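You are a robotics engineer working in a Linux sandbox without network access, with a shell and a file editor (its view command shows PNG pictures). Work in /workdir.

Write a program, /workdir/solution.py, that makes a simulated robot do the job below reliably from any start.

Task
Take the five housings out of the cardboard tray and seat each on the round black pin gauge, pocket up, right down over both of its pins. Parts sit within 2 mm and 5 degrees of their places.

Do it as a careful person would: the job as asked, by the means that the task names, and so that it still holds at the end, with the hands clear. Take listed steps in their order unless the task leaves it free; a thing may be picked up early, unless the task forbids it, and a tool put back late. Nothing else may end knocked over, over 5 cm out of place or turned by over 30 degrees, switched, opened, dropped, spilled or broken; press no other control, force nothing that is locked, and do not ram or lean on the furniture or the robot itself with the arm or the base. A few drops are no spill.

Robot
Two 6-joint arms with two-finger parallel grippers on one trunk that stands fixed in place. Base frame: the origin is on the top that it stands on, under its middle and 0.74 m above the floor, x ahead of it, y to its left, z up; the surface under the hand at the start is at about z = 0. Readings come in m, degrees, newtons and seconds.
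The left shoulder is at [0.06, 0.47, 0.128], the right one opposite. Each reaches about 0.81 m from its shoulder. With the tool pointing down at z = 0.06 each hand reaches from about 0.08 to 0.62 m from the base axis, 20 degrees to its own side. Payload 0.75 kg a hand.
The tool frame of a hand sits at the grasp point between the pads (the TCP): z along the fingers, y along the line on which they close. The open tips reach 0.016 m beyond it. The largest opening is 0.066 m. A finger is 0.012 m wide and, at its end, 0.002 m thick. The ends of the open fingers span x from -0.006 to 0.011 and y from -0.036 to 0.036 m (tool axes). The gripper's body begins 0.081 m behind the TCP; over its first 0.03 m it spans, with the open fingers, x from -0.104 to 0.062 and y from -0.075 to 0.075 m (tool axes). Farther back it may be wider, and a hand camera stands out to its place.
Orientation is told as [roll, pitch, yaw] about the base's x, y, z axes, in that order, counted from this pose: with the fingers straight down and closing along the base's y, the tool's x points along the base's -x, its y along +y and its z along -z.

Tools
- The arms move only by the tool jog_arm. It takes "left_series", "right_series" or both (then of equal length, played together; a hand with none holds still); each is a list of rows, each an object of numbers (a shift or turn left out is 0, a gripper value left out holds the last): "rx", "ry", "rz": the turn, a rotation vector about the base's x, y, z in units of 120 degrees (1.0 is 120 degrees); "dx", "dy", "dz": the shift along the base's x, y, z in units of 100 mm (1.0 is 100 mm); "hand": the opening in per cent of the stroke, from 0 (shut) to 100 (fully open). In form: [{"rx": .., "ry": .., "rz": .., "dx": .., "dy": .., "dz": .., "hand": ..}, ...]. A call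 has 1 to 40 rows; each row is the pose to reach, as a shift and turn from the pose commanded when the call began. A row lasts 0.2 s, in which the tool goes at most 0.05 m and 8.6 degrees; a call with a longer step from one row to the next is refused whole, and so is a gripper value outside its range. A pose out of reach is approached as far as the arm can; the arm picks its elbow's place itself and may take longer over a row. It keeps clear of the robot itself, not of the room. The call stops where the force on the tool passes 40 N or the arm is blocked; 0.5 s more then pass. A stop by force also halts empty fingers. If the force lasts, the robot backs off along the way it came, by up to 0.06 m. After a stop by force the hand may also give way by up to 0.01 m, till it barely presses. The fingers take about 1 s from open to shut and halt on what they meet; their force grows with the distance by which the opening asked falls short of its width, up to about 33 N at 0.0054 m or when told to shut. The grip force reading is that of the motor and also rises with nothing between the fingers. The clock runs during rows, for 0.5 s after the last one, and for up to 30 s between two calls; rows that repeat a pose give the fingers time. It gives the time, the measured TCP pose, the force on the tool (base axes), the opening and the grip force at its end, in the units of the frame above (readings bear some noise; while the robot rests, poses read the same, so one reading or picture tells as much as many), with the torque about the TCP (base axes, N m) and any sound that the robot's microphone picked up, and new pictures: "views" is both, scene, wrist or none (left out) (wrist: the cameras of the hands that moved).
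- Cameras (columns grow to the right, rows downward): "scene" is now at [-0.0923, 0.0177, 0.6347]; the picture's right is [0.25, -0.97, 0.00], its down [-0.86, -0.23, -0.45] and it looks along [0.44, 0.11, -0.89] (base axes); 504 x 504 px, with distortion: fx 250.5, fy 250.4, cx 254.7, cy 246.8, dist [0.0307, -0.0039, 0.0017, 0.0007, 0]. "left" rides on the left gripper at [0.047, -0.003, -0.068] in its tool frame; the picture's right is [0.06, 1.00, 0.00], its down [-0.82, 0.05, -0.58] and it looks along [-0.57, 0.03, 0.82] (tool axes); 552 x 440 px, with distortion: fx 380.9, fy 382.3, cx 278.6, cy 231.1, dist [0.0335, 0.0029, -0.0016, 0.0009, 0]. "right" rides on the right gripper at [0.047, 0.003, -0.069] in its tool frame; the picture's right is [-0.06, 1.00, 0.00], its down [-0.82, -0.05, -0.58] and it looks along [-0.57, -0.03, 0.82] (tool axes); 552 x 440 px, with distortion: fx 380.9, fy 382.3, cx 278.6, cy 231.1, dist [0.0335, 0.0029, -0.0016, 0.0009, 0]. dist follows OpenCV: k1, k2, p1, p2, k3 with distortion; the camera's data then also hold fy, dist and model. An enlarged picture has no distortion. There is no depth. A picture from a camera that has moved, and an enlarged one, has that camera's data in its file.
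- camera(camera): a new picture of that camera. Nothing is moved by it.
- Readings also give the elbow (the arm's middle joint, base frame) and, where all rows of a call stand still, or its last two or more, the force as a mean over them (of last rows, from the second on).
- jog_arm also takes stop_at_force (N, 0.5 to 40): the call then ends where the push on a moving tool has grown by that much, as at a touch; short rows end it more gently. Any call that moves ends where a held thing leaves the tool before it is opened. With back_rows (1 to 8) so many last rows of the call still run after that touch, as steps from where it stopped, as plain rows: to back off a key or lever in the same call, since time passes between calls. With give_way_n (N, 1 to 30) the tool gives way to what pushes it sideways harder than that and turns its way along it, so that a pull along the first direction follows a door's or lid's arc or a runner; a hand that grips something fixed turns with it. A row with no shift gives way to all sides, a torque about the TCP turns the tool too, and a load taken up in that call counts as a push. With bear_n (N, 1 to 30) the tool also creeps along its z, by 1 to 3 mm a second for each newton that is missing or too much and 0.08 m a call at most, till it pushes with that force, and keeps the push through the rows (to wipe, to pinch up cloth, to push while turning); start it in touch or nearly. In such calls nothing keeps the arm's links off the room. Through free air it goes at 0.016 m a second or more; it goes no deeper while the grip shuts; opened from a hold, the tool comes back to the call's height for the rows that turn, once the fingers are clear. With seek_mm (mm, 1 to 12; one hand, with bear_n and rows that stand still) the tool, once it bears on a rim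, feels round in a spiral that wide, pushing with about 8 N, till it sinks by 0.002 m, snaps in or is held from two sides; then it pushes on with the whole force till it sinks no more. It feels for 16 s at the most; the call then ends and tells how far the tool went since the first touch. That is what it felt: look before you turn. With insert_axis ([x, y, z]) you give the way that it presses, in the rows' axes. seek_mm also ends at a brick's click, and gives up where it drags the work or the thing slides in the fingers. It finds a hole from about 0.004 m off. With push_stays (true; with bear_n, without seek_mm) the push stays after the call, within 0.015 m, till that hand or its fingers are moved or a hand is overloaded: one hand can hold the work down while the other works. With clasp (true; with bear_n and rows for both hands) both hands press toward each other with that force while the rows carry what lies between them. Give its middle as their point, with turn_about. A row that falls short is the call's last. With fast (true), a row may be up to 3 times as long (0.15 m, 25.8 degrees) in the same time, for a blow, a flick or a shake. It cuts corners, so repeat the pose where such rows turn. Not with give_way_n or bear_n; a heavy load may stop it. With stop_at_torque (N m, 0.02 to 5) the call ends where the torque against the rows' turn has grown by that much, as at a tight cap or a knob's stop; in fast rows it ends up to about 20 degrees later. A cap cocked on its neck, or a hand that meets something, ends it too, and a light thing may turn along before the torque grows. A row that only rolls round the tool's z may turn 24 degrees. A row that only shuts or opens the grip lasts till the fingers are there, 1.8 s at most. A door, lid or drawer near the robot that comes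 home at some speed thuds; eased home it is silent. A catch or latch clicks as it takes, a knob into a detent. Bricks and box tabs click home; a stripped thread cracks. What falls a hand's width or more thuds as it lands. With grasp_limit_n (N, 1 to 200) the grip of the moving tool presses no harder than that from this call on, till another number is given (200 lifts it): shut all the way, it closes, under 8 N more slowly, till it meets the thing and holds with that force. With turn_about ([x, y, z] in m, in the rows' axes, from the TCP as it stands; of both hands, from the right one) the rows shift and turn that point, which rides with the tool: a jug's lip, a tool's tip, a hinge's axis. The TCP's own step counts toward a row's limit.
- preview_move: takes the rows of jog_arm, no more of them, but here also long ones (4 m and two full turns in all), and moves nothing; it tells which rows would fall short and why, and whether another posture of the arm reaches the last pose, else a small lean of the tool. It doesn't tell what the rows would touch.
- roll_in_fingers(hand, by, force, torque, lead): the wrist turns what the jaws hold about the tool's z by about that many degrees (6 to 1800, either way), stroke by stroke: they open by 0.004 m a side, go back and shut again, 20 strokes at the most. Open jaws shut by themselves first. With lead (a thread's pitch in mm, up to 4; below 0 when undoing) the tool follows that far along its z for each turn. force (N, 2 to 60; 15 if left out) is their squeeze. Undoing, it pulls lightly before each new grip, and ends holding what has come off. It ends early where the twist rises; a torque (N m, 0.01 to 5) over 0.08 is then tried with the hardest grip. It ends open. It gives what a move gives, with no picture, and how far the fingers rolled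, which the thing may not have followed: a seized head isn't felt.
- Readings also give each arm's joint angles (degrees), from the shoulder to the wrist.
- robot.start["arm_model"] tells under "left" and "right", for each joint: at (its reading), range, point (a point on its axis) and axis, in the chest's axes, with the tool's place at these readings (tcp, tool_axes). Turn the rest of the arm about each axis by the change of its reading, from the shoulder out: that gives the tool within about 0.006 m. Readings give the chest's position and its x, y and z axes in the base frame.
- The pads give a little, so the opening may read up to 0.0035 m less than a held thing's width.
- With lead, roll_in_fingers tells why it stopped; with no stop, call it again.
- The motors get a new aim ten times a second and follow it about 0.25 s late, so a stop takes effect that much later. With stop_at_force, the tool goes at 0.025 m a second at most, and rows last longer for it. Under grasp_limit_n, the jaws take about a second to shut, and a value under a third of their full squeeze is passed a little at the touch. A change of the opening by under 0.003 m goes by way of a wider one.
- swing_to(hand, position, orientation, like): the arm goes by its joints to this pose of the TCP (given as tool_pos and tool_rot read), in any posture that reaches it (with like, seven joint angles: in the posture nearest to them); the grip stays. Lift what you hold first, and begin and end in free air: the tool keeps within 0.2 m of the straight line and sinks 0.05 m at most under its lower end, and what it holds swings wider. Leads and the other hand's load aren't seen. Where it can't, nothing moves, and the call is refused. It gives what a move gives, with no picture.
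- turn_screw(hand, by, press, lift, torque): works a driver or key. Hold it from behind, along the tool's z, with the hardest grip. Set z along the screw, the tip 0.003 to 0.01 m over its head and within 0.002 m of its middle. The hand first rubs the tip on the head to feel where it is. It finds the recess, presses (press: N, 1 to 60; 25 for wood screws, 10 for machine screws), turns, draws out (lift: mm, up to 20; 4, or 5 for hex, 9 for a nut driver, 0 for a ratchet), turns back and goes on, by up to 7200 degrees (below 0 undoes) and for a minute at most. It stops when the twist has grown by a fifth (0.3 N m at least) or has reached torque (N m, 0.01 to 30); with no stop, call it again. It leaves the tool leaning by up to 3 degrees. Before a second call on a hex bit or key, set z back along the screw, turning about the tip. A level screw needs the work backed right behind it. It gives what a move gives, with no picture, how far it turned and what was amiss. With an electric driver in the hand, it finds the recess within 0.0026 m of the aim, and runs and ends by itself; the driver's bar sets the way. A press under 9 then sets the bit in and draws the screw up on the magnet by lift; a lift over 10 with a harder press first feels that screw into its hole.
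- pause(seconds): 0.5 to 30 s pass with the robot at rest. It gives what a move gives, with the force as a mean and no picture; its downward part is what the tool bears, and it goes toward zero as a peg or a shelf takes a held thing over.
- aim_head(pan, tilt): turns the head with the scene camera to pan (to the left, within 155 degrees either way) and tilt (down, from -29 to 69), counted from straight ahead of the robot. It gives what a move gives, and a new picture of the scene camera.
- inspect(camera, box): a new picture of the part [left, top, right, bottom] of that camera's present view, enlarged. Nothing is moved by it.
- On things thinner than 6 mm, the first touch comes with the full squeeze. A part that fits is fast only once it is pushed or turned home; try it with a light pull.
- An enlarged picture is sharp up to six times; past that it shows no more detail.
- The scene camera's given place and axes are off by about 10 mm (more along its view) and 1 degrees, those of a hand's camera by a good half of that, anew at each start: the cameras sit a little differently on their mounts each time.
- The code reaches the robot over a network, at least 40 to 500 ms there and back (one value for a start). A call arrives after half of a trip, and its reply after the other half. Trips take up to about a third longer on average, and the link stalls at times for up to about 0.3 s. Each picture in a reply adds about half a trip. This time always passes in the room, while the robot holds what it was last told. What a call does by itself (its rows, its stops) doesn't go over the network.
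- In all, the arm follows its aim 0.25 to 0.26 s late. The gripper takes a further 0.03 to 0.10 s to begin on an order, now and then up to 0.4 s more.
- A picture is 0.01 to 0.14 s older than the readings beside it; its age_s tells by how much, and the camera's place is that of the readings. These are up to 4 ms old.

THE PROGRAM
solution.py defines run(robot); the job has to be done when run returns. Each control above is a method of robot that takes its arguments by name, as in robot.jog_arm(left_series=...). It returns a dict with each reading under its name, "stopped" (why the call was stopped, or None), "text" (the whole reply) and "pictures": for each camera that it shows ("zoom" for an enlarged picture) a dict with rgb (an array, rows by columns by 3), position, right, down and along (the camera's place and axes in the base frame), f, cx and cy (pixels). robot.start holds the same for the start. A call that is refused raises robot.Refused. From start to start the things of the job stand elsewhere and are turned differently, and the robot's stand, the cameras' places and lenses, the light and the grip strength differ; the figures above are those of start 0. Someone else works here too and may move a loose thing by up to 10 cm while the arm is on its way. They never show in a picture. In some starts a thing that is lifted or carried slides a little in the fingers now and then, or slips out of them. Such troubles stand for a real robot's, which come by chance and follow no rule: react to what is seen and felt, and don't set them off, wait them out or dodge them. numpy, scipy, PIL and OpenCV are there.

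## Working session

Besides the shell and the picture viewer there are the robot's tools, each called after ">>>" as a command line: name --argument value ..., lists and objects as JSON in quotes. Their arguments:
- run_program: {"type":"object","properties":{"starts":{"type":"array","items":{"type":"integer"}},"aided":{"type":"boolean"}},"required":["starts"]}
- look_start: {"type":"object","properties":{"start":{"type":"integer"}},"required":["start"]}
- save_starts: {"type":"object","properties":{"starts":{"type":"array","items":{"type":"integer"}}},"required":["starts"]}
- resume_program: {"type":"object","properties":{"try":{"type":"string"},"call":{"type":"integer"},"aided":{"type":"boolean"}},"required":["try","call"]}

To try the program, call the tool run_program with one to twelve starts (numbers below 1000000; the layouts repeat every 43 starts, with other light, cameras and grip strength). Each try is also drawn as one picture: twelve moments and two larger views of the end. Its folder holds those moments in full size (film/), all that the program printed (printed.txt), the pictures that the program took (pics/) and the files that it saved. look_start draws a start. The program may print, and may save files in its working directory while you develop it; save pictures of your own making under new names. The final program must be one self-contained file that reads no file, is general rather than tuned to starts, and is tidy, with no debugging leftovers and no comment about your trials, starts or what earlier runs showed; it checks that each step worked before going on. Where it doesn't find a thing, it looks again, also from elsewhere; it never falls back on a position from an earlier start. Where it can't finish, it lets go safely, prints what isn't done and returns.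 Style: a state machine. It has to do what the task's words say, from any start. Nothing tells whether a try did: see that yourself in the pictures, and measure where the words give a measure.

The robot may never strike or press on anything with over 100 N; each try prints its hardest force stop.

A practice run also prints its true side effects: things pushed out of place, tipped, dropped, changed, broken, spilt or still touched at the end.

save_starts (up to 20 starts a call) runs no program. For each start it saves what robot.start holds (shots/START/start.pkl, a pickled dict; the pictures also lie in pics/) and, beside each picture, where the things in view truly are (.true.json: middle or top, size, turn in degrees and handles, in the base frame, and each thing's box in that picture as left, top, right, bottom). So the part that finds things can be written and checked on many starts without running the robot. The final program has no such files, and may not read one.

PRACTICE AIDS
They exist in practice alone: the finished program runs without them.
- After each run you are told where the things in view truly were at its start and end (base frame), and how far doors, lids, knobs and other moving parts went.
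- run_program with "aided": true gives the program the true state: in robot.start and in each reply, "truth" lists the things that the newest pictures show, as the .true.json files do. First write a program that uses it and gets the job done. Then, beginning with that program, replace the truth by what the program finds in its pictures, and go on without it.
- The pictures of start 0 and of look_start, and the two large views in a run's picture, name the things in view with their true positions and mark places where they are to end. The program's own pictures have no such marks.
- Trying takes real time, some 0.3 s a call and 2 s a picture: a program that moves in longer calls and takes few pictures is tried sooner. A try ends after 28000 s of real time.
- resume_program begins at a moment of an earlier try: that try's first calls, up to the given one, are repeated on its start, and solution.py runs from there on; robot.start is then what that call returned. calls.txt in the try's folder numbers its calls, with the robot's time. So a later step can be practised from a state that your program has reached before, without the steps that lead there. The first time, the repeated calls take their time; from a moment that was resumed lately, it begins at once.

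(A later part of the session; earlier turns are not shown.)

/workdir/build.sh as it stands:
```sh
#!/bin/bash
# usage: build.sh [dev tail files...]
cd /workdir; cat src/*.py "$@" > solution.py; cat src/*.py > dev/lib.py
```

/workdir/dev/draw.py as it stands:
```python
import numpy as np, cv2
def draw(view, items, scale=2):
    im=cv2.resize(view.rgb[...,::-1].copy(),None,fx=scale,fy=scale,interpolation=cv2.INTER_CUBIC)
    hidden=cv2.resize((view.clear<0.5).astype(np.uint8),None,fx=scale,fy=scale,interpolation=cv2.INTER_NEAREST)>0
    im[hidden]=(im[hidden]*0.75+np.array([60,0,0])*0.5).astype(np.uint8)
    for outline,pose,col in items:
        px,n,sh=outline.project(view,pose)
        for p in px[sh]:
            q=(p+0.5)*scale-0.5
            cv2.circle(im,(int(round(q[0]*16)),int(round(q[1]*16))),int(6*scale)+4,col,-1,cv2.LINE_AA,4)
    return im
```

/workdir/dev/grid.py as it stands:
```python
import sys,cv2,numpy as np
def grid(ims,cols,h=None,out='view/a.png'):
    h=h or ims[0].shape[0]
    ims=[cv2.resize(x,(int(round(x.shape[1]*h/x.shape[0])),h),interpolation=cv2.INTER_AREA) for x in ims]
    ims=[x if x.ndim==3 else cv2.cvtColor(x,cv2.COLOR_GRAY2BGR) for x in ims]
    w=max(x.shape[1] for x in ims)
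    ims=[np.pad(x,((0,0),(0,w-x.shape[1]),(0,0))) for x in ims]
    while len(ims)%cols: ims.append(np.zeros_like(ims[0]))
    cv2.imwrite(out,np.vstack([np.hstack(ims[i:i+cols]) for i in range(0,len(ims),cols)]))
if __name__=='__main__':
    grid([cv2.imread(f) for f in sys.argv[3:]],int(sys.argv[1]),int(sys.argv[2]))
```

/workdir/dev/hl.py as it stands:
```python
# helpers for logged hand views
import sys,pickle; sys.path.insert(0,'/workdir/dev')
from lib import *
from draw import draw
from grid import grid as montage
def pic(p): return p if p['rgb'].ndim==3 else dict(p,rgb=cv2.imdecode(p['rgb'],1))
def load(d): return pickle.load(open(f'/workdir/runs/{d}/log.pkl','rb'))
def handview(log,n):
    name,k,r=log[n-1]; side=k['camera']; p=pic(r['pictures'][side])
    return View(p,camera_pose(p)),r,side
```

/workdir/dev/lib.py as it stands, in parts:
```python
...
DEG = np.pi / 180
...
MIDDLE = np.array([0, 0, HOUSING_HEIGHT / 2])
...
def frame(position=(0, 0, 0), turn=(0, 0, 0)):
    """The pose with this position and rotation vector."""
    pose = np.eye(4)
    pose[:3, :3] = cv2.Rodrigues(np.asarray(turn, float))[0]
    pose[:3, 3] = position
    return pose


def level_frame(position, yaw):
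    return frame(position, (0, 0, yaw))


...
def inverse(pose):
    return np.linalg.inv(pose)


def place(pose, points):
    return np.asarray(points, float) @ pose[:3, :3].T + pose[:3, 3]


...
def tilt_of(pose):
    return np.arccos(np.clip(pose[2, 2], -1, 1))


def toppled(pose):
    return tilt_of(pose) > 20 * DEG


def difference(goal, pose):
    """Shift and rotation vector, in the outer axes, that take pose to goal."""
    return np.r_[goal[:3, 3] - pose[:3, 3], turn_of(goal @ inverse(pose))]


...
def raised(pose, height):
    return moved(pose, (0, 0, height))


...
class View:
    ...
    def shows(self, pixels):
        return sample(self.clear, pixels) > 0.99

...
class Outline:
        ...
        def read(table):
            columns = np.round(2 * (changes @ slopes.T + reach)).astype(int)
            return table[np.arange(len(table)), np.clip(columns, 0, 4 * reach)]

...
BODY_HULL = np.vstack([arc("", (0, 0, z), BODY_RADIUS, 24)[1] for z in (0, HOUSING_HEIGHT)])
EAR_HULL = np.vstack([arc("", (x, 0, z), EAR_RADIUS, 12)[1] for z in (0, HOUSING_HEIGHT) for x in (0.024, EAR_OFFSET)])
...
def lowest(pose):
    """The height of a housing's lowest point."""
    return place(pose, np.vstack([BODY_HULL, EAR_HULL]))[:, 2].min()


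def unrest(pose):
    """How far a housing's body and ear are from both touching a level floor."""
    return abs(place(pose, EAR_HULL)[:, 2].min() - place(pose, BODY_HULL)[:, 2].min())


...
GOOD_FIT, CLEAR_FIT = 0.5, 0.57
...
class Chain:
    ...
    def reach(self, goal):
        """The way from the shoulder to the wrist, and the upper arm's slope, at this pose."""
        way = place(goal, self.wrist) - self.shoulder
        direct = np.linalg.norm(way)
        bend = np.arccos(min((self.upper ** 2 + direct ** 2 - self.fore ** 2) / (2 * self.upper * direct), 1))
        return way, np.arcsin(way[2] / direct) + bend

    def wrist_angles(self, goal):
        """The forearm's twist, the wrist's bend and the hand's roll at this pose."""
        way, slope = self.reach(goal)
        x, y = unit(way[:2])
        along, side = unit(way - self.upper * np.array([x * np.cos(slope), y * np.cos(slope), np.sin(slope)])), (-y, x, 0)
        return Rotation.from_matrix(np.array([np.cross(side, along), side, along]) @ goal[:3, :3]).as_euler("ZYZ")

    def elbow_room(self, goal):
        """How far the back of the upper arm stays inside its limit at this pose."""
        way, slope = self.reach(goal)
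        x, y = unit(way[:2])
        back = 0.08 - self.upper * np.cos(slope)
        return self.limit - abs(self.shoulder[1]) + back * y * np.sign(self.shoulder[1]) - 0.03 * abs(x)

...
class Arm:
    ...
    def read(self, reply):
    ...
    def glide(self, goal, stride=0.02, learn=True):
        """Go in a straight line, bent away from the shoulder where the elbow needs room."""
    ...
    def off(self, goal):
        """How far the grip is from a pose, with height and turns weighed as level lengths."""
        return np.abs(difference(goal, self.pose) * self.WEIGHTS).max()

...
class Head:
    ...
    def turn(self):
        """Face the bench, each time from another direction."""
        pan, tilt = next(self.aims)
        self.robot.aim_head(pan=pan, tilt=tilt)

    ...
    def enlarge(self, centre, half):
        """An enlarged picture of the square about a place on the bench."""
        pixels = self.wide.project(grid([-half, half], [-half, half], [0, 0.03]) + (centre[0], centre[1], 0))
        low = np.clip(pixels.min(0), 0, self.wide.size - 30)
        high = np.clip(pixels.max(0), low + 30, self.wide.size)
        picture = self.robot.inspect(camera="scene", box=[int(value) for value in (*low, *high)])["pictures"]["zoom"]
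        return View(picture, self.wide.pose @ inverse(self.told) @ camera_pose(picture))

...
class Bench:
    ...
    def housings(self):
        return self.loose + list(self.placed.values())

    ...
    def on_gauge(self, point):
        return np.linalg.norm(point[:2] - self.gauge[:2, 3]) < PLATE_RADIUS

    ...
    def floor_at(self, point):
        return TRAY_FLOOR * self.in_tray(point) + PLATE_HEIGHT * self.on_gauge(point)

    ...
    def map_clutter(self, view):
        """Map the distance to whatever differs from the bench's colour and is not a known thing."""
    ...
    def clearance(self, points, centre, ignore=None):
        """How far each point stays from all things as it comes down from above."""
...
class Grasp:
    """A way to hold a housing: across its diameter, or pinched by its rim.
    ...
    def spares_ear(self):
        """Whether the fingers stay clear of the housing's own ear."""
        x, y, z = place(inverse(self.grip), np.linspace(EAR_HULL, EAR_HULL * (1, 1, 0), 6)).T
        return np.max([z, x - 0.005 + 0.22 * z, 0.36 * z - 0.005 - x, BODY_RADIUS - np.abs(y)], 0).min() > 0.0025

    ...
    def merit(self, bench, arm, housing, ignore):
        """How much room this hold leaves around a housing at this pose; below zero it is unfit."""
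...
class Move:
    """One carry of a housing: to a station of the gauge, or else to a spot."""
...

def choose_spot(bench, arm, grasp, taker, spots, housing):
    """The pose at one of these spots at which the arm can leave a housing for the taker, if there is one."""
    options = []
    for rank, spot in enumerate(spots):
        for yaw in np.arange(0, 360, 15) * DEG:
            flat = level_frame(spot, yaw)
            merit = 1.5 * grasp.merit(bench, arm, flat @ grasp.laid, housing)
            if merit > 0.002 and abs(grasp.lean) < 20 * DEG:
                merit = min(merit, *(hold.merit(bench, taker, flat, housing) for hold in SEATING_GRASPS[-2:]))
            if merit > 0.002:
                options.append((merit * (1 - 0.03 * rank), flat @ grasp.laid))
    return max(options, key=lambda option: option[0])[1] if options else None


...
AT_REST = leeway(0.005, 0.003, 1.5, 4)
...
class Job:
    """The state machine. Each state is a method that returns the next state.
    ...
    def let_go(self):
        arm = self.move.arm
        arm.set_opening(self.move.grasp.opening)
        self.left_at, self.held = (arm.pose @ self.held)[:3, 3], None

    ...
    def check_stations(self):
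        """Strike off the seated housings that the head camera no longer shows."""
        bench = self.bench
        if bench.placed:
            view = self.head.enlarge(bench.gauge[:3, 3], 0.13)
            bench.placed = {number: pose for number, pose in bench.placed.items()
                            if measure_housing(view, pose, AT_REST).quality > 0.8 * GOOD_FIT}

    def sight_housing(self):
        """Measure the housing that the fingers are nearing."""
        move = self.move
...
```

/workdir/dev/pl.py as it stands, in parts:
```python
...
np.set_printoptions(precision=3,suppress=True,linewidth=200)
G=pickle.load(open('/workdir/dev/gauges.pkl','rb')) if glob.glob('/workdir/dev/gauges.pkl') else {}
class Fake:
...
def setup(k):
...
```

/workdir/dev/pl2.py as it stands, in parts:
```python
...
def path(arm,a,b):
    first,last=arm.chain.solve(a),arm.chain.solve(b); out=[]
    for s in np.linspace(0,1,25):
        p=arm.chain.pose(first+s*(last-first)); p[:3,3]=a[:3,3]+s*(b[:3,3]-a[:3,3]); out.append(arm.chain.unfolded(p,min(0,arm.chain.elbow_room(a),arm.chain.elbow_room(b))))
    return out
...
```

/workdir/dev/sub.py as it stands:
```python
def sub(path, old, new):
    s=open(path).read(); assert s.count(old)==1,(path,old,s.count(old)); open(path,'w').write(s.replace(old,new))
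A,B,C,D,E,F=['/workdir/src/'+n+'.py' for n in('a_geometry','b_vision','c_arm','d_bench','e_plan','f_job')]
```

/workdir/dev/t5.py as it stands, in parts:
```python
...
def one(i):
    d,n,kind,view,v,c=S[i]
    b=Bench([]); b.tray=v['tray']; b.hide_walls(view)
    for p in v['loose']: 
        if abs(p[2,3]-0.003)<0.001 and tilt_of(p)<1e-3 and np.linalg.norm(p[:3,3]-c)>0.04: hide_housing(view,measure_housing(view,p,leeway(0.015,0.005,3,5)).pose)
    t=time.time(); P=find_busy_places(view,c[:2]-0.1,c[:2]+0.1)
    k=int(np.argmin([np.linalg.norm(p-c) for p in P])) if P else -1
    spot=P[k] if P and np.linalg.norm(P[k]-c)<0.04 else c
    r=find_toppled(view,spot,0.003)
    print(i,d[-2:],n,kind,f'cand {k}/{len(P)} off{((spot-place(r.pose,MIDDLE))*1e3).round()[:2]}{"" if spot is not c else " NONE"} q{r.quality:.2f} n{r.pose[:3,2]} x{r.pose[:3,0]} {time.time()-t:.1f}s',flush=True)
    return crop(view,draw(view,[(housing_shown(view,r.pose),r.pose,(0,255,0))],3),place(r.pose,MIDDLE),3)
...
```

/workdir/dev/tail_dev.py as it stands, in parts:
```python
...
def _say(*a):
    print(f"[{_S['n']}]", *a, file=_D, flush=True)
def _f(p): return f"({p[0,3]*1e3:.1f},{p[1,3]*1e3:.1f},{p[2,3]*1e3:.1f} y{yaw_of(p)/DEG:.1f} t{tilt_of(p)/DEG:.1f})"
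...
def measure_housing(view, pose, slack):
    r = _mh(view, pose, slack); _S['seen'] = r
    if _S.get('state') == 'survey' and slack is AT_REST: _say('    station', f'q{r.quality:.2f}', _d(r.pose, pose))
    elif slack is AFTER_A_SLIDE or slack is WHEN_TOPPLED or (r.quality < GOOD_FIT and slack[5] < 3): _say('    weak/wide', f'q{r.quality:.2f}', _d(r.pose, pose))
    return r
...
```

```bash
cd /workdir
python3 - <<'EOF'
import sys; sys.path.insert(0,'/workdir/dev')
from sub import *
sub(F,'''            view = self.head.enlarge(bench.gauge[:3, 3], 0.13)
            bench.placed = {number: pose for number, pose in bench.placed.items()
                            if measure_housing(view, pose, AT_REST).quality > 0.8 * GOOD_FIT}
''','''            view = self.head.enlarge(bench.gauge[:3, 3], 0.13)
            for number, pose in list(bench.placed.items()):
                seen = measure_housing(view, pose, AT_REST)
                if seen.quality < GOOD_FIT or np.linalg.norm(difference(seen.pose, pose)[3:]) > 4 * DEG:
                    self.left_at = bench.placed.pop(number)[:3, 3]
''')
sub(F,'that the head camera no longer shows."""','that the head camera no longer shows as seated."""')
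EOF
cat > dev/tail_topple.py <<'EOF'

_choose = Job.choose
def _plan_mischief(job, rng, kind):
    b = job.bench; b.map_clutter(job.head.wide)
    for trial in range(200000):
        housing = b.loose[rng.integers(len(b.loose))]; arm = job.arms[rng.integers(2)]
        lean = rng.choice([-1, 1]) * rng.uniform(42, 50) * DEG
        grasp = Grasp(rng.uniform(0, 360) * DEG, lean)
        if not grasp.spares_ear() or grasp.merit(b, arm, housing, housing) < 0.0008: continue
        tilt = (88 if kind == 'edge' else 122) * DEG
        laid = frame(MIDDLE, -np.sign(lean) * tilt * grasp.grip[:3, 1]) @ frame(-MIDDLE); laid = raised(laid, -lowest(laid))
        if kind == 'edge' and unrest(laid) > 0.012: continue
        for _ in range(60):
            u = rng.uniform(0, 0.7); c = housing[:3, 3] * (1 - u) + b.gauge[:3, 3] * u + np.r_[rng.normal(0, 0.04, 2), 0]
            goal = level_frame((*c[:2], b.floor_at(c)), rng.uniform(0, 7)) @ laid
            if b.on_gauge(c) or b.clearance(place(goal, np.vstack([BODY_HULL, EAR_HULL])) * (1, 1, 0), c, housing).min() < (0.002 if kind == 'edge' else 0.02): continue
            if kind == 'edge':
                if grasp.merit(b, arm, goal, housing) > 0.0003: return Move(arm, housing, grasp, goal)
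            else:
                goal = raised(goal, 0.03); grip = goal @ grasp.grip; pts = place(grip, np.vstack([grasp.fingers, grasp.body]))
                tw, bend, roll = arm.chain.wrist_angles(grip); way = arm.chain.reach(grip)[0]
                if pts[:, 2].min() > 0.012 and b.clearance(pts, c, housing).min() > 0.01 and abs(tw) < 1 and 0.3 < bend < 2.1 and abs(roll) < 2.8 and 0.2 < np.linalg.norm(way) < 0.5 and arm.chain.elbow_room(grip) > 0:
                    return Move(arm, housing, grasp, goal)
    raise SystemExit('no mischief found')
def choose(self):
    if not _S.get('toppled'):
        rng = np.random.default_rng(int(abs(self.bench.gauge[0, 3]) * 1e7) % 100000)
        _S.setdefault('kind', rng.choice(KINDS)); self.move = m = _plan_mischief(self, rng, _S['kind'])
        _say('MISCHIEF', _S['kind'], m.arm.side, _f(m.housing), round(m.grasp.angle / DEG), round(m.grasp.lean / DEG), '->', _f(m.goal))
        return self.approach
    if not any(toppled(p) or tilt_of(p) > 0.1 for p in self.bench.loose) and len(self.bench.housings()) == 5 and not GO_ON:
        _say('ALL FLAT'); print('all flat'); return self.finish
    if self.patience < 45: print('gave up'); return self.finish
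    return _choose(self)
Job.choose = choose
_sd = Job.set_down
def set_down(self):
    if not _S.get('toppled'):
        _S['toppled'] = 1
        if _S['kind'] != 'edge':
            self.move.arm.glide(self.move.goal @ inverse(self.held)); self.let_go(); return self.survey
    return _sd(self)
Job.set_down = set_down
KINDS, GO_ON = ['edge', 'edge', 'upside'], False
EOF
./build.sh dev/tail_dev.py dev/tail_topple.py
cat > dev/t9.py <<'EOF'
from pl import *
src=open('/workdir/dev/tail_topple.py').read(); exec(src[src.index('def _plan_mischief'):src.index('def choose')])
class J: pass
for k in map(int,sys.argv[1:]):
    b,arms,seater,leaf=setup(k); j=J(); j.bench=b; j.arms=arms; j.head=J(); j.head.wide=None; b.map_clutter=lambda v:None
    for kind in('edge','upside'):
        t=time.time(); m=_plan_mischief(j,np.random.default_rng(k),kind); print(k,kind,m.arm.side,round(m.grasp.angle/DEG),round(m.grasp.lean/DEG),m.goal[:3,3],round(tilt_of(m.goal)/DEG),f'{time.time()-t:.1f}s',flush=True)
EOF
cd dev && timeout 500 python3 t9.py 25 26 27 29 30 32
```

```text
no mischief found
```

```bash
cd /workdir && python3 - <<'EOF'
s=open('dev/tail_topple.py').read()
a=s.index('def _plan_mischief'); b=s.index('def choose')
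s=s[:a]+'''def _fits(b, arm, grasp, pose, ignore, margin):
    grip = pose @ grasp.grip; body = place(grip, grasp.body); fingers = place(grip, grasp.fingers); floor = b.floor_at(pose[:3, 3])
    if body[:, 2].min() < floor + 0.012 or fingers[:, 2].min() < floor + 0.0008: return False
    for g in (grip, raised(grip, 0.085), grip @ frame((0, 0, -0.085))):
        tw, bend, roll = arm.chain.wrist_angles(g); way = arm.chain.reach(g)[0]
        if not (abs(tw) < 1.1 and 0.35 < bend < 2.12 and abs(roll) < 2.8 and 0.15 < np.linalg.norm(way) < arm.chain.upper + arm.chain.fore - 0.02 and arm.chain.elbow_room(g) > 0): return False
    return b.clearance(np.vstack([fingers, body]), place(pose, MIDDLE), ignore).min() > margin
def _plan_mischief(job, rng, kind):
    b = job.bench; b.map_clutter(job.head.wide)
    for trial in range(20000):
        housing = b.loose[rng.integers(len(b.loose))]; arm = job.arms[rng.integers(2)]
        lean = rng.choice([-1, 1]) * rng.uniform(30, 58) * DEG
        grasp = Grasp(rng.uniform(0, 360) * DEG, lean)
        if not grasp.spares_ear() or not _fits(b, arm, grasp, housing, housing, 0.004): continue
        tilt = (87 if kind == 'edge' else 120) * DEG
        laid = frame(MIDDLE, -np.sign(lean) * tilt * grasp.grip[:3, 1]) @ frame(-MIDDLE); laid = raised(laid, -lowest(laid))
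        if kind == 'edge' and unrest(laid) > 0.03: continue
        for _ in range(100):
            u = rng.uniform(0, 0.7); c = housing[:3, 3] * (1 - u) + b.gauge[:3, 3] * u + np.r_[rng.normal(0, 0.05, 2), 0]
            goal = level_frame((*c[:2], b.floor_at(c)), rng.uniform(0, 7)) @ laid
            if b.on_gauge(c) or b.clearance(place(goal, np.vstack([BODY_HULL, EAR_HULL])) * (1, 1, 0), c, housing).min() < (0.002 if kind == 'edge' else 0.02): continue
            goal = raised(goal, 0 if kind == 'edge' else 0.04)
            if _fits(b, arm, grasp, goal, housing, 0.005): return Move(arm, housing, grasp, goal)
    raise SystemExit('no mischief found')
'''+s[b:]
open('dev/tail_topple.py','w').write(s)
s=open('dev/t9.py').read().replace("def _plan_mischief","def _fits").replace("        t=time.time(); m=_plan_mischief(j,np.random.default_rng(k),kind);","        t=time.time()\n        try: m=_plan_mischief(j,np.random.default_rng(k),kind)\n        except SystemExit: print(k,kind,'none',round(time.time()-t)); continue\n       ")
open('dev/t9.py','w').write(s)
EOF
cd dev && timeout 550 python3 t9.py 25 26 27 29 30 32
```

```text
25 edge left 198 38 [ 0.375 -0.012  0.042] 87 0.4s
25 upside none 84
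26 edge left 358 -36 [ 0.158 -0.036  0.044] 87 0.7s
26 upside right 236 38 [ 0.191 -0.209  0.071] 120 78.7s
27 edge left 21 -49 [0.442 0.171 0.042] 87 0.3s
27 upside none 86
29 edge left 123 39 [0.158 0.056 0.028] 87 0.4s
29 upside none 74
30 edge left 44 -46 [ 0.16  -0.12   0.031] 87 0.2s
30 upside left 332 33 [0.166 0.171 0.07 ] 120 9.6s
32 edge left 55 -41 [0.253 0.226 0.029] 87 0.1s
32 upside none 101
```

```bash
cd /workdir && sed -i "s/^KINDS, GO_ON = .*/KINDS, GO_ON = ['edge'], False/" dev/tail_topple.py && ./build.sh dev/tail_dev.py dev/tail_topple.py
```

```text
(no output)
```

>>> run_program --starts '[25,26,27,29,30,32]' --aided true

```text
start 25: the program ran to its end; ended at 250 s after 114 calls; force stops 0; side effects: none; picture: runs/019_start25/film.png
truly, at the start (base frame, m): deburred housing middle [0.328, 0.306, 0.012], turned -19.0 degrees; deburred housing middle [0.383, 0.227, 0.012], turned -114.0 degrees; deburred housing middle [0.289, 0.133, 0.012], turned 101.0 degrees; deburred housing middle [0.381, 0.083, 0.012], turned 131.0 degrees; deburred housing middle [0.362, -0.013, 0.012], turned -113.0 degrees; tagged cardboard tray middle [0.353, 0.159, 0.026], turned 1.0 degrees; gauging leaflet middle [0.647, -0.165, 0.133], turned -93.0 degrees
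truly, at the end (base frame, m): deburred housing middle [0.328, 0.306, 0.012], turned -19.0 degrees; deburred housing middle [0.383, 0.227, 0.012], turned -114.0 degrees; deburred housing middle [0.289, 0.133, 0.012], turned 101.0 degrees; deburred housing middle [0.38, 0.083, 0.012], turned 131.0 degrees; deburred housing middle [0.15, -0.119, 0.009], turned 46.0 degrees; tagged cardboard tray middle [0.353, 0.159, 0.026], turned 1.0 degrees
take: the housing does not show in the fingers
all flat
Not done: 5 of the 5 housings not seated.

start 26: the program ran to its end; ended at 227 s after 101 calls; force stops 0; side effects: none; picture: runs/019_start26/film.png
truly, at the start (base frame, m): deburred housing middle [0.147, 0.241, 0.012], turned 154.0 degrees; deburred housing middle [0.251, 0.24, 0.012], turned -82.0 degrees; deburred housing middle [0.175, 0.137, 0.012], turned 83.0 degrees; deburred housing middle [0.223, 0.057, 0.012], turned -164.0 degrees; deburred housing middle [0.222, -0.012, 0.012], turned -165.0 degrees; tagged cardboard tray middle [0.212, 0.13, 0.026], turned 13.0 degrees; gauging leaflet middle [0.622, -0.172, 0.133], turned -92.0 degrees
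truly, at the end (base frame, m): deburred housing middle [0.147, 0.241, 0.012], turned 154.0 degrees; deburred housing middle [0.251, 0.24, 0.012], turned -82.0 degrees; deburred housing middle [0.097, -0.061, 0.009], turned 143.0 degrees; deburred housing middle [0.223, 0.057, 0.012], turned -164.0 degrees; deburred housing middle [0.222, -0.012, 0.012], turned -165.0 degrees; tagged cardboard tray middle [0.212, 0.13, 0.026], turned 13.0 degrees; gauging leaflet middle [0.622, -0.172, 0.133], turned -92.0 degrees
all flat
Not done: 5 of the 5 housings not seated.

start 27: the program ran to its end; ended at 224 s after 96 calls; force stops 0; side effects: none; picture: runs/019_start27/film.png
truly, at the start (base frame, m): deburred housing middle [0.396, 0.314, 0.012], turned -137.0 degrees; deburred housing middle [0.475, 0.181, 0.012], turned 9.0 degrees; deburred housing middle [0.354, 0.122, 0.012], turned -121.0 degrees; deburred housing middle [0.461, 0.069, 0.012], turned 133.0 degrees; deburred housing middle [0.405, -0.031, 0.012], turned 112.0 degrees; tagged cardboard tray middle [0.431, 0.144, 0.026], turned 3.0 degrees; gauging leaflet middle [0.665, -0.116, 0.133], turned -91.0 degrees
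truly, at the end (base frame, m): deburred housing middle [0.396, 0.314, 0.012], turned -137.0 degrees; deburred housing middle [0.15, -0.011, 0.009], turned 139.0 degrees; deburred housing middle [0.354, 0.122, 0.012], turned -121.0 degrees; deburred housing middle [0.461, 0.069, 0.012], turned 133.0 degrees; deburred housing middle [0.405, -0.031, 0.012], turned 112.0 degrees; tagged cardboard tray middle [0.431, 0.144, 0.026], turned 3.0 degrees
all flat
Not done: 5 of the 5 housings not seated.

start 29: the program ran to its end; ended at 126 s after 51 calls; force stops 0; side effects: none; picture: runs/019_start29/film.png
truly, at the start (base frame, m): deburred housing middle [0.279, 0.284, 0.012], turned -33.0 degrees; deburred housing middle [0.313, 0.194, 0.012], turned -128.0 degrees; deburred housing middle [0.22, 0.186, 0.012], turned -92.0 degrees; deburred housing middle [0.276, 0.054, 0.012], turned 117.0 degrees; deburred housing middle [0.208, -0.003, 0.012], turned -3.0 degrees; tagged cardboard tray middle [0.267, 0.135, 0.026], turned -13.0 degrees; gauging leaflet middle [0.579, -0.09, 0.133], turned -87.0 degrees
truly, at the end (base frame, m): deburred housing middle [0.279, 0.284, 0.012], turned -33.0 degrees; deburred housing middle [0.313, 0.194, 0.012], turned -128.0 degrees; deburred housing middle [0.079, 0.069, 0.009], turned -131.0 degrees; deburred housing middle [0.276, 0.054, 0.012], turned 117.0 degrees; deburred housing middle [0.208, -0.003, 0.012], turned -3.0 degrees; tagged cardboard tray middle [0.267, 0.135, 0.026], turned -13.0 degrees
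carry: the housing does not show in the fingers
all flat
Not done: 5 of the 5 housings not seated.

start 30: the program ran to its end; ended at 471 s after 106 calls; force stops 0; side effects: none; picture: runs/019_start30/film.png
truly, at the start (base frame, m): deburred housing middle [0.299, 0.266, 0.012], turned -16.0 degrees; deburred housing middle [0.358, 0.19, 0.012], turned -111.0 degrees; deburred housing middle [0.275, 0.141, 0.012], turned 3.0 degrees; deburred housing middle [0.388, 0.098, 0.012], turned -63.0 degrees; deburred housing middle [0.282, -0.07, 0.012], turned -156.0 degrees; tagged cardboard tray middle [0.332, 0.12, 0.026], turned 4.0 degrees; gauging leaflet middle [0.58, -0.127, 0.133], turned -94.0 degrees
truly, at the end (base frame, m): deburred housing middle [0.299, 0.265, 0.012], turned -16.0 degrees; deburred housing middle [0.358, 0.189, 0.012], turned -111.0 degrees; deburred housing middle [0.275, 0.141, 0.012], turned 3.0 degrees; deburred housing middle [0.387, 0.097, 0.012], turned -63.0 degrees; deburred housing middle [0.114, -0.161, 0.009], turned -61.0 degrees; tagged cardboard tray middle [0.332, 0.12, 0.026], turned 4.0 degrees; gauging leaflet middle [0.58, -0.127, 0.133], turned -94.0 degrees
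all flat
Not done: 5 of the 5 housings not seated.

start 32: the program ran to its end; ended at 193 s after 94 calls; force stops 0; side effects: none; picture: runs/019_start32/film.png
truly, at the start (base frame, m): deburred housing middle [0.304, 0.318, 0.012], turned -165.0 degrees; deburred housing middle [0.357, 0.239, 0.012], turned -109.0 degrees; deburred housing middle [0.271, 0.185, 0.012], turned 157.0 degrees; deburred housing middle [0.367, 0.095, 0.012], turned 136.0 degrees; deburred housing middle [0.322, 0.018, 0.012], turned 16.0 degrees; tagged cardboard tray middle [0.332, 0.169, 0.026], turned 6.0 degrees; gauging leaflet middle [0.631, -0.155, 0.133], turned -95.0 degrees
truly, at the end (base frame, m): deburred housing middle [0.304, 0.317, 0.012], turned -165.0 degrees; deburred housing middle [0.357, 0.239, 0.012], turned -109.0 degrees; deburred housing middle [0.074, -0.069, 0.009], turned 147.0 degrees; deburred housing middle [0.367, 0.095, 0.012], turned 136.0 degrees; deburred housing middle [0.322, 0.018, 0.012], turned 16.0 degrees; tagged cardboard tray middle [0.332, 0.169, 0.026], turned 6.0 degrees
all flat
Not done: 5 of the 5 housings not seated.
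```

```bash
cd /workdir; for k in 25 29; do echo == $k; grep -v "truth (\|truth hous\|loose\|\] [a-z_]* t=" runs/019_start$k/diag.txt | cut -c1-190 | tail -n +3; done
```

```text
== 25
[16] MISCHIEF edge right (275.4,122.7,3.0 y101.1 t0.0) 31 -49 -> (161.3,-157.7,35.7 y-97.8 t87.0)
[18]     found ['(277.1,126.8,3.3 y101.8 t0.6) q0.76']
[18]     housing q0.84 off [1.7,4.1,0.3,0.4,0.5,0.6] grip-goal [53.9,-67.1,53.9,-0.8,-0.4,-0.6] F [1.7,1.5,0.6]
[22]     housing q0.82 off [-0.2,-0.5,0.4,0.1,0.1,4.2] grip-goal [28.0,-35.6,38.5,-0.7,0.1,-3.7] F [-0.6,-1.4,0.2]
[25]     housing q0.81 off [-1.2,-1.0,0.7,-0.0,0.3,-4.7] grip-goal [13.3,-10.2,13.3,0.2,-0.6,4.9] F [7.4,8.5,1.4]
[27]     housing q0.80 off [-0.4,0.0,0.0,0.2,-0.1,0.1] grip-goal [-0.1,-0.1,-1.3,0.2,0.0,0.2] F [4.5,6.0,1.2]
[29]     weak/wide q0.43 [0.8,-0.9,0.4,-0.3,-0.5,0.1]
[29]     weak/wide q0.43 [0.8,-0.9,0.4,-0.3,-0.5,0.2]
[36] MISCHIEF edge left (349.8,-7.2,3.0 y-113.0 t0.0) 356 -36 -> (318.7,9.4,43.6 y66.8 t87.0)
[39]     found ['(364.7,-5.6,-7.1 y-112.2 t2.9) q0.90']
[39]     housing q0.90 off [14.9,1.6,-10.1,2.6,-1.4,0.8] grip-goal [19.7,63.4,79.5,-2.3,1.2,-0.9] F [3.2,-2.2,0.1]
[42] MISCHIEF edge left (349.8,-7.2,3.0 y-113.0 t0.0) 356 -36 -> (318.7,9.4,43.6 y66.8 t87.0)
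[44]     found ['(349.2,-7.4,2.8 y-113.2 t0.1) q0.89']
[44]     housing q0.89 off [-0.5,-0.2,-0.2,-0.0,-0.1,-0.2] grip-goal [29.5,61.3,72.0,0.2,0.0,-0.1] F [3.9,-3.6,2.1]
[47]     housing q0.90 off [-0.5,0.6,0.1,-0.0,-0.1,0.2] grip-goal [16.7,30.7,47.0,0.3,0.1,-0.2] F [-1.3,0.5,-1.0]
[49]     housing q0.89 off [-0.3,0.3,-0.3,0.3,-0.1,-0.2] grip-goal [6.6,11.0,17.3,-0.3,0.2,0.1] F [-0.8,1.7,0.4]
[51]     housing q0.83 off [-0.0,0.6,0.1,-0.1,-0.2,0.0] grip-goal [-0.0,-0.0,-0.6,0.2,0.4,0.1] F [-6.7,7.7,-1.1]
[53]     weak/wide q0.64 [0.3,-0.2,0.0,0.1,0.2,0.3]
[53]     held q0.65  vs plan [-0.3,0.2,-0.1,-0.1,-0.1,0.1] w 0.0498 z 3.0
[55]     weak/wide q0.59 [-0.0,-0.1,-0.0,-0.0,-0.1,0.7]
[55]     held q0.60  vs plan [-0.3,0.3,-0.1,-0.5,-0.1,-0.2] w 0.0498 z 67.1
[57]     weak/wide q0.62 [0.0,0.2,0.2,0.3,0.3,-0.0]
[57]     held q0.62  vs plan [-0.3,0.3,-0.3,-0.7,-0.2,-0.5] w 0.0498 z 112.5
[84]     toppled? [0.315 0.011 0.025] (344.6,-5.1,26.9 y120.4 t90.1) q0.64 n [ 0.47  0.88 -0.  ] x [-0.75  0.4  -0.53]
[84]    move right (344.6,-5.1,26.9 y120.4 t90.1) diam 310 -105 merit 7.5 -> (143.1,-139.4,23.6 y45.0 t55.0) None
[87]     toppled? [0.365 0.    0.025] (344.5,-7.1,29.4 y118.2 t89.3) q0.74 n [0.47 0.88 0.01] x [-0.73  0.4  -0.55]
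[87]     weak/wide q0.74 [-0.1,-2.1,2.5,-0.1,-2.0,-0.5]
[87]     housing q0.74 off [-0.1,-2.1,2.5,-0.1,-2.0,-0.5] grip-goal [-1.4,-36.7,89.6,-0.1,2.1,0.3] F [-0.1,-1.9,-0.2]
[90]     housing q0.71 off [1.1,-0.5,-0.3,-0.2,-0.1,0.0] grip-goal [-1.5,-17.2,57.3,-0.1,0.3,-0.2] F [-3.5,-6.0,-1.5]
[93]     housing q0.71 off [1.0,0.5,-0.5,-1.2,0.5,-0.5] grip-goal [-1.4,-7.0,22.1,1.3,-0.5,0.5] F [3.8,3.8,1.6]
[96]     housing q0.64 off [0.1,-0.5,0.4,0.1,-0.2,0.1] grip-goal [-0.7,0.4,0.5,0.2,0.1,-0.1] F [-2.1,-3.1,0.1]
[98]     weak/wide q0.66 [0.3,0.9,-0.5,0.6,1.2,0.1]
[98]     held q0.66 CHANGE [-0.8,0.1,0.7,-1.3,0.0,0.2] vs plan [0.4,0.0,1.2,-1.2,0.4,0.2] w 0.0498 z 26.5
[100]     held q0.72  vs plan [0.5,-0.0,1.1,-1.3,0.3,0.2] w 0.0498 z 90.7
[102]     weak/wide q0.65 [-0.1,-0.0,-0.1,0.1,0.1,0.0]
[102]     held q0.65  vs plan [0.6,-0.1,1.1,-1.4,0.4,0.2] w 0.0498 z 98.2
[114] ALL FLAT
[114] END cpu 75 patience 58 placed 0 t 247.7
== 29
[16] MISCHIEF edge left (213.1,188.3,3.0 y-92.1 t0.0) 304 -45 -> (232.6,201.2,28.8 y-31.0 t87.0)
[19]     found ['(224.7,184.4,7.4 y-90.1 t3.0) q0.79']
[19]     housing q0.89 off [11.6,-3.9,4.4,-2.9,-0.7,2.0] grip-goal [59.0,40.9,59.4,3.0,0.5,-1.9] F [1.1,0.5,-0.8]
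[22] MISCHIEF edge left (213.1,188.3,3.0 y-92.1 t0.0) 304 -45 -> (232.6,201.2,28.8 y-31.0 t87.0)
[24]     found ['(212.8,188.3,2.9 y-92.1 t0.2) q0.77']
[24]     housing q0.88 off [-0.3,0.0,-0.1,0.2,0.1,-0.0] grip-goal [67.2,41.2,62.7,-0.2,-0.4,-0.3] F [1.0,-1.4,0.4]
[27]     housing q0.91 off [0.3,0.3,0.3,0.1,-0.2,0.2] grip-goal [36.1,22.1,41.1,0.0,0.2,-0.0] F [1.5,-0.7,-0.7]
[29]     housing q0.88 off [0.5,0.6,0.0,0.4,0.1,-0.1] grip-goal [13.2,7.9,14.5,-0.1,-0.2,-0.0] F [-1.2,-0.1,-2.4]
[31]     housing q0.83 off [-0.2,0.2,-0.2,-0.3,-0.1,0.1] grip-goal [0.9,-0.2,0.8,0.4,-0.0,0.0] F [-5.3,4.0,-0.9]
[34]     weak/wide q0.52 [-0.2,-0.2,-0.0,0.0,0.1,-0.3]
[34]     held q0.53  vs plan [-0.4,0.3,0.5,-0.4,-0.1,0.0] w 0.0497 z 3.0
[36]     weak/wide q0.53 [-0.1,-0.1,-0.0,-0.0,-0.1,-3.9]
[36]     held q0.53 CHANGE [-0.1,-0.0,0.1,2.7,0.1,2.8] vs plan [-0.5,0.3,0.7,2.3,-0.1,2.9] w 0.0497 z 73.8
[38]     weak/wide q0.50 [0.1,0.1,0.2,0.4,-3.3,0.2]
[38]     weak/wide q0.49 [0.1,0.1,0.1,0.4,-3.3,0.2]
[51] ALL FLAT
[51] END cpu 17 patience 59 placed 0 t 121.3
```

```bash
cd /workdir && for k in 26 27 30 32; do echo == $k; awk '/\] set_down/{f=1} f' runs/019_start$k/diag.txt | grep -v "truth (\|truth hous\|loose\|weak/wide\|\] \(take\|carry\|approach\|set_down\) t=" | cut -c1-150; done
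```

```text
== 26
[48] survey t=99
[69] seek t=110
[70]     toppled? [0.129 0.147 0.025] (120.1,166.7,28.0 y-50.5 t89.4) q0.66 n [0.99 0.15 0.01] x [ 0.13 -0.85 -0.51]
[70] choose t=110
[70]    move left (120.1,166.7,28.0 y-50.5 t89.4) diam 60 -90 merit 9.6 -> (87.7,-67.9,23.6 y135.0 t70.0) None
[73]     toppled? [0.133 0.151 0.025] (122.2,165.1,28.2 y-50.6 t87.8) q0.64 n [0.99 0.16 0.04] x [ 0.16 -0.85 -0.5 ]
[73]     housing q0.63 off [2.2,-1.6,0.2,-0.5,-1.7,0.4] grip-goal [-13.9,-3.1,99.1,0.6,1.9,-0.4] F [-0.9,-0.1,-2.7]
[76]     housing q0.64 off [0.3,0.1,0.2,0.2,-0.6,0.4] grip-goal [-0.1,-0.4,59.6,-0.1,0.7,-0.5] F [1.4,-2.8,0.1]
[80]     housing q0.67 off [0.8,0.5,0.2,-0.2,0.1,-0.0] grip-goal [-0.5,-0.8,21.7,-0.1,-0.1,0.2] F [-0.2,0.2,-2.7]
[82]     housing q0.68 off [0.1,-0.1,0.5,-0.4,1.6,-0.0] grip-goal [-0.0,0.3,-0.2,0.3,-1.4,0.1] F [-1.6,1.8,-3.2]
[85]     held q0.64 CHANGE [-1.7,0.1,0.9,-0.4,0.1,-0.1] vs plan [-1.1,0.0,0.9,-0.5,0.3,-0.1] w 0.0499 z 27.1
[87]     held q0.68  vs plan [-1.0,0.1,0.7,-0.0,0.1,-0.1] w 0.0499 z 102.3
[89]     held q0.58 CHANGE [0.6,0.0,-0.2,-0.1,-1.3,0.2] vs plan [-0.4,0.1,0.5,-0.1,-1.2,0.0] w 0.0499 z 94.0
[95] survey t=212
[101] ALL FLAT
[101] finish t=223
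[101] END cpu 67 patience 59 placed 0 t 222.8
== 27
[39] survey t=80
[60] seek t=90
[61]     toppled? [0.391 0.088 0.025] (375.9,76.0,28.8 y3.2 t89.6) q0.63 n [0.46 0.89 0.01] x [ 0.77 -0.39 -0.51]
[61] choose t=90
[61]    move left (375.9,76.0,28.8 y3.2 t89.6) diam 60 -90 merit 1.9 -> (155.3,-18.6,16.1 y135.0 t40.0) None
[64]     toppled? [0.4   0.076 0.025] (381.7,93.6,25.7 y-60.7 t91.0) q0.52 n [-0.46 -0.89 -0.02] x [ 0.75 -0.38 -0.55]
[64]     housing q0.59 off [-2.2,2.8,-4.6,1.0,1.2,-0.1] grip-goal [-5.2,-14.2,103.6,-0.9,-1.2,0.0] F [7.2,-9.0,2.6]
[67]     housing q0.62 off [-0.4,-1.2,2.1,1.7,-0.3,-0.0] grip-goal [0.1,1.9,59.0,-2.0,0.4,-0.1] F [3.8,-3.8,1.1]
[72]     housing q0.63 off [0.5,0.0,-0.2,-0.1,-0.1,0.4] grip-goal [-1.0,-0.0,21.2,-0.0,0.1,-0.4] F [-3.0,4.8,-3.1]
[75]     housing q0.70 off [-0.4,0.1,-0.0,-1.5,0.8,-0.7] grip-goal [0.6,0.2,0.3,1.8,-0.8,0.6] F [-1.7,4.0,-2.9]
[80]     held q0.64  vs plan [0.3,0.1,1.5,1.3,0.9,0.0] w 0.0496 z 28.5
[82]     held q0.63  vs plan [0.3,0.3,1.4,1.6,0.8,0.2] w 0.0496 z 95.3
[85]     held q0.57  vs plan [0.4,0.2,1.4,1.6,0.8,0.2] w 0.0496 z 88.7
[90] survey t=210
[96] ALL FLAT
[96] finish t=220
[96] END cpu 64 patience 59 placed 0 t 219.9
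== 30
[48] survey t=119
[69] seek t=129
[70]     toppled? [ 0.299 -0.064  0.025] (329.6,-62.4,27.0 y-59.2 t91.8) q0.49 n [-0.45 -0.89 -0.03] x [ 0.76 -0.37 -0.53]
[70]     toppled? [ 0.228 -0.124  0.025] (246.1,-99.6,30.2 y-150.8 t127.1) q0.42 n [-0.8   0.04 -0.6 ] x [ 0.49 -0.55 -0.68]
[70]     toppled? [ 0.289 -0.181  0.025] (252.8,-160.4,40.3 y-76.0 t166.4) q0.26 n [ 0.19  0.14 -0.97] x [ 0.87 -0.48  0.1 ]
[71]     toppled? [ 0.3   -0.065  0.025] (329.9,-63.3,25.6 y-60.2 t89.4) q0.51 n [-0.46 -0.89  0.01] x [ 0.74 -0.39 -0.55]
[71]     toppled? [ 0.406 -0.089  0.025] (454.8,-78.6,28.7 y-127.9 t156.4) q0.34 n [-0.4   0.04 -0.92] x [ 0.4  -0.89 -0.21]
[71]     toppled? [0.479 0.066 0.025] (475.7,44.2,21.4 y36.0 t47.1) q0.39 n [ 0.73 -0.06  0.68] x [ 0.57  0.61 -0.55]
[72]     toppled? [ 0.288 -0.306  0.025] (297.1,-289.7,42.7 y6.7 t69.3) q0.22 n [ 0.59 -0.72  0.35] x [ 0.77  0.39 -0.5 ]
[72]     toppled? [ 0.276 -0.269  0.025] (285.5,-234.4,44.1 y70.8 t148.5) q0.24 n [ 0.28 -0.44 -0.85] x [ 0.95 -0.02  0.32]
[72]     toppled? [ 0.278 -0.212  0.025] (285.6,-234.5,44.0 y64.6 t147.2) q0.23 n [ 0.27 -0.47 -0.84] x [ 0.95 -0.02  0.31]
[73]     toppled? [ 0.02  -0.012  0.025] (2.7,-1.5,31.1 y78.5 t131.1) q0.37 n [ 0.62  0.43 -0.66] x [-0.78  0.3  -0.54]
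[73]     toppled? [ 0.095 -0.063  0.025] (62.6,-27.3,24.1 y173.2 t164.1) q0.17 n [ 0.02 -0.27 -0.96] x [-0.96 -0.29  0.06]
[74]     toppled? [ 0.217 -0.206  0.025] (212.6,-171.6,45.4 y6.3 t146.8) q0.29 n [ 0.38  0.4  -0.84] x [ 0.02 -0.91 -0.42]
[74]     toppled? [ 0.214 -0.279  0.025] (183.4,-254.3,38.9 y22.9 t173.8) q0.29 n [-0.02 -0.11 -0.99] x [ 0.72 -0.7   0.06]
[74]     toppled? [ 0.226 -0.125  0.025] (250.6,-100.6,28.9 y-145.7 t137.4) q0.49 n [-0.68  0.   -0.74] x [ 0.61 -0.57 -0.56]
[75]     toppled? [ 0.58  -0.037  0.025] (544.6,-46.0,30.9 y28.5 t121.9) q0.36 n [ 0.74 -0.41 -0.53] x [ 0.17  0.88 -0.45]
[75]     toppled? [ 0.555 -0.11   0.025] (556.9,-114.3,29.6 y4.0 t112.7) q0.38 n [ 0.57  0.73 -0.39] x [ 0.43 -0.66 -0.61]
[75]     toppled? [0.582 0.032 0.025] (554.0,30.0,29.9 y8.6 t138.2) q0.33 n [ 0.65  0.15 -0.75] x [-0.71 -0.24 -0.66]
[76]     toppled? [ 0.553 -0.18   0.025] (551.0,-188.6,29.6 y1.8 t130.8) q0.46 n [ 0.66 -0.38 -0.65] x [-0.22  0.73 -0.64]
[76]     toppled? [ 0.534 -0.161  0.025] (551.1,-188.6,29.5 y0.4 t130.8) q0.45 n [ 0.65 -0.39 -0.65] x [-0.21  0.73 -0.65]
[76]     toppled? [ 0.601 -0.176  0.025] (553.2,-188.3,30.1 y45.5 t131.3) q0.40 n [ 0.71 -0.25 -0.66] x [ 0.03  0.95 -0.32]
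[76] sweep t=129
[78]     found []
[78]     toppled? [ 0.348 -0.08   0.025] (320.6,-76.1,28.1 y4.9 t90.1) q0.66 n [ 0.47  0.88 -0.  ] x [ 0.74 -0.39 -0.54]
[78]     enter (320.6,-76.1,28.1 y4.9 t90.1) [28.2,106.1,10.6,-9.1,102.9,86.6]
[78] choose t=379
[78]    move right (320.6,-76.1,28.1 y4.9 t90.1) diam 50 -90 merit 9.7 -> (94.6,-159.1,18.5 y-60.0 t40.0) None
[80]     toppled? [ 0.347 -0.078  0.025] (320.4,-75.4,29.8 y5.6 t89.8) q0.59 n [0.46 0.89 0.  ] x [ 0.75 -0.38 -0.54]
[90]     held q0.63 CHANGE [-1.5,-0.2,1.6,0.6,0.3,-0.1] vs plan [-0.7,-0.1,2.2,1.1,0.6,0.0] w 0.0498 z 28.0
[92]     held q0.70 CHANGE [0.0,0.0,-0.1,1.1,-0.1,0.1] vs plan [-0.7,-0.1,2.2,2.2,0.5,0.1] w 0.0498 z 91.7
[94]     held q0.55  vs plan [-0.4,-0.3,1.9,2.0,0.4,0.2] w 0.0498 z 94.0
[100] survey t=456
[106] ALL FLAT
[106] finish t=466
[106] END cpu 378 patience 59 placed 0 t 466.5
== 32
[43] survey t=82
[64] seek t=90
[65]     toppled? [0.267 0.183 0.025] (246.2,183.4,26.9 y-44.6 t89.9) q0.59 n [0.98 0.21 0.  ] x [ 0.18 -0.82 -0.55]
[65] choose t=90
[65]    move left (246.2,183.4,26.9 y-44.6 t89.9) diam 50 -75 merit 7.6 -> (83.4,-68.8,12.2 y150.0 t25.0) None
[68]     toppled? [0.252 0.174 0.025] (241.4,183.8,29.3 y-44.0 t91.2) q0.72 n [ 0.98  0.21 -0.02] x [ 0.17 -0.82 -0.55]
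[68]     housing q0.71 off [-4.8,0.4,2.5,0.1,1.3,0.2] grip-goal [14.3,14.5,99.4,-0.5,-1.3,-0.0] F [3.7,-3.6,0.6]
[71]     housing q0.73 off [-0.3,0.0,-0.2,0.3,-0.2,0.3] grip-goal [12.8,10.3,58.1,-0.4,0.3,-0.5] F [0.6,-1.1,-0.8]
[73]     housing q0.65 off [0.3,0.2,-0.0,-0.5,-0.3,0.0] grip-goal [4.5,3.1,22.1,0.4,0.5,-0.0] F [0.9,1.1,-2.2]
[75]     housing q0.65 off [0.2,-0.4,-1.8,3.0,1.1,0.5] grip-goal [-0.4,-0.0,2.5,-3.0,-1.1,-0.6] F [2.3,-2.5,-1.7]
[78]     held q0.50 CHANGE [0.6,0.6,-0.1,4.7,-0.2,1.6] vs plan [1.2,-0.0,-0.1,4.7,-0.1,1.5] w 0.0498 z 27.1
[80]     held q0.56 CHANGE [-0.4,0.1,0.9,0.2,1.1,0.1] vs plan [0.7,0.1,0.8,4.9,1.0,1.6] w 0.0498 z 99.4
[82]     held q0.50  vs plan [0.5,0.5,1.4,4.7,1.2,1.7] w 0.0498 z 83.2
[88] survey t=179
[94] ALL FLAT
[94] finish t=190
[94] END cpu 63 patience 59 placed 0 t 190.0
```

```bash
cd /workdir/dev && python3 - <<'EOF'
from hl import *
ims=[cv2.imread(f'/workdir/runs/019_start{k}/ov/{n:04d}.jpg')[...,::-1] for k,n in [(25,29),(25,55),(29,34),(29,38),(25,87),(25,96),(25,98),(25,102)]]
montage(ims,4,330,'/workdir/view/a.png')
EOF
```

```text
(no output)
```

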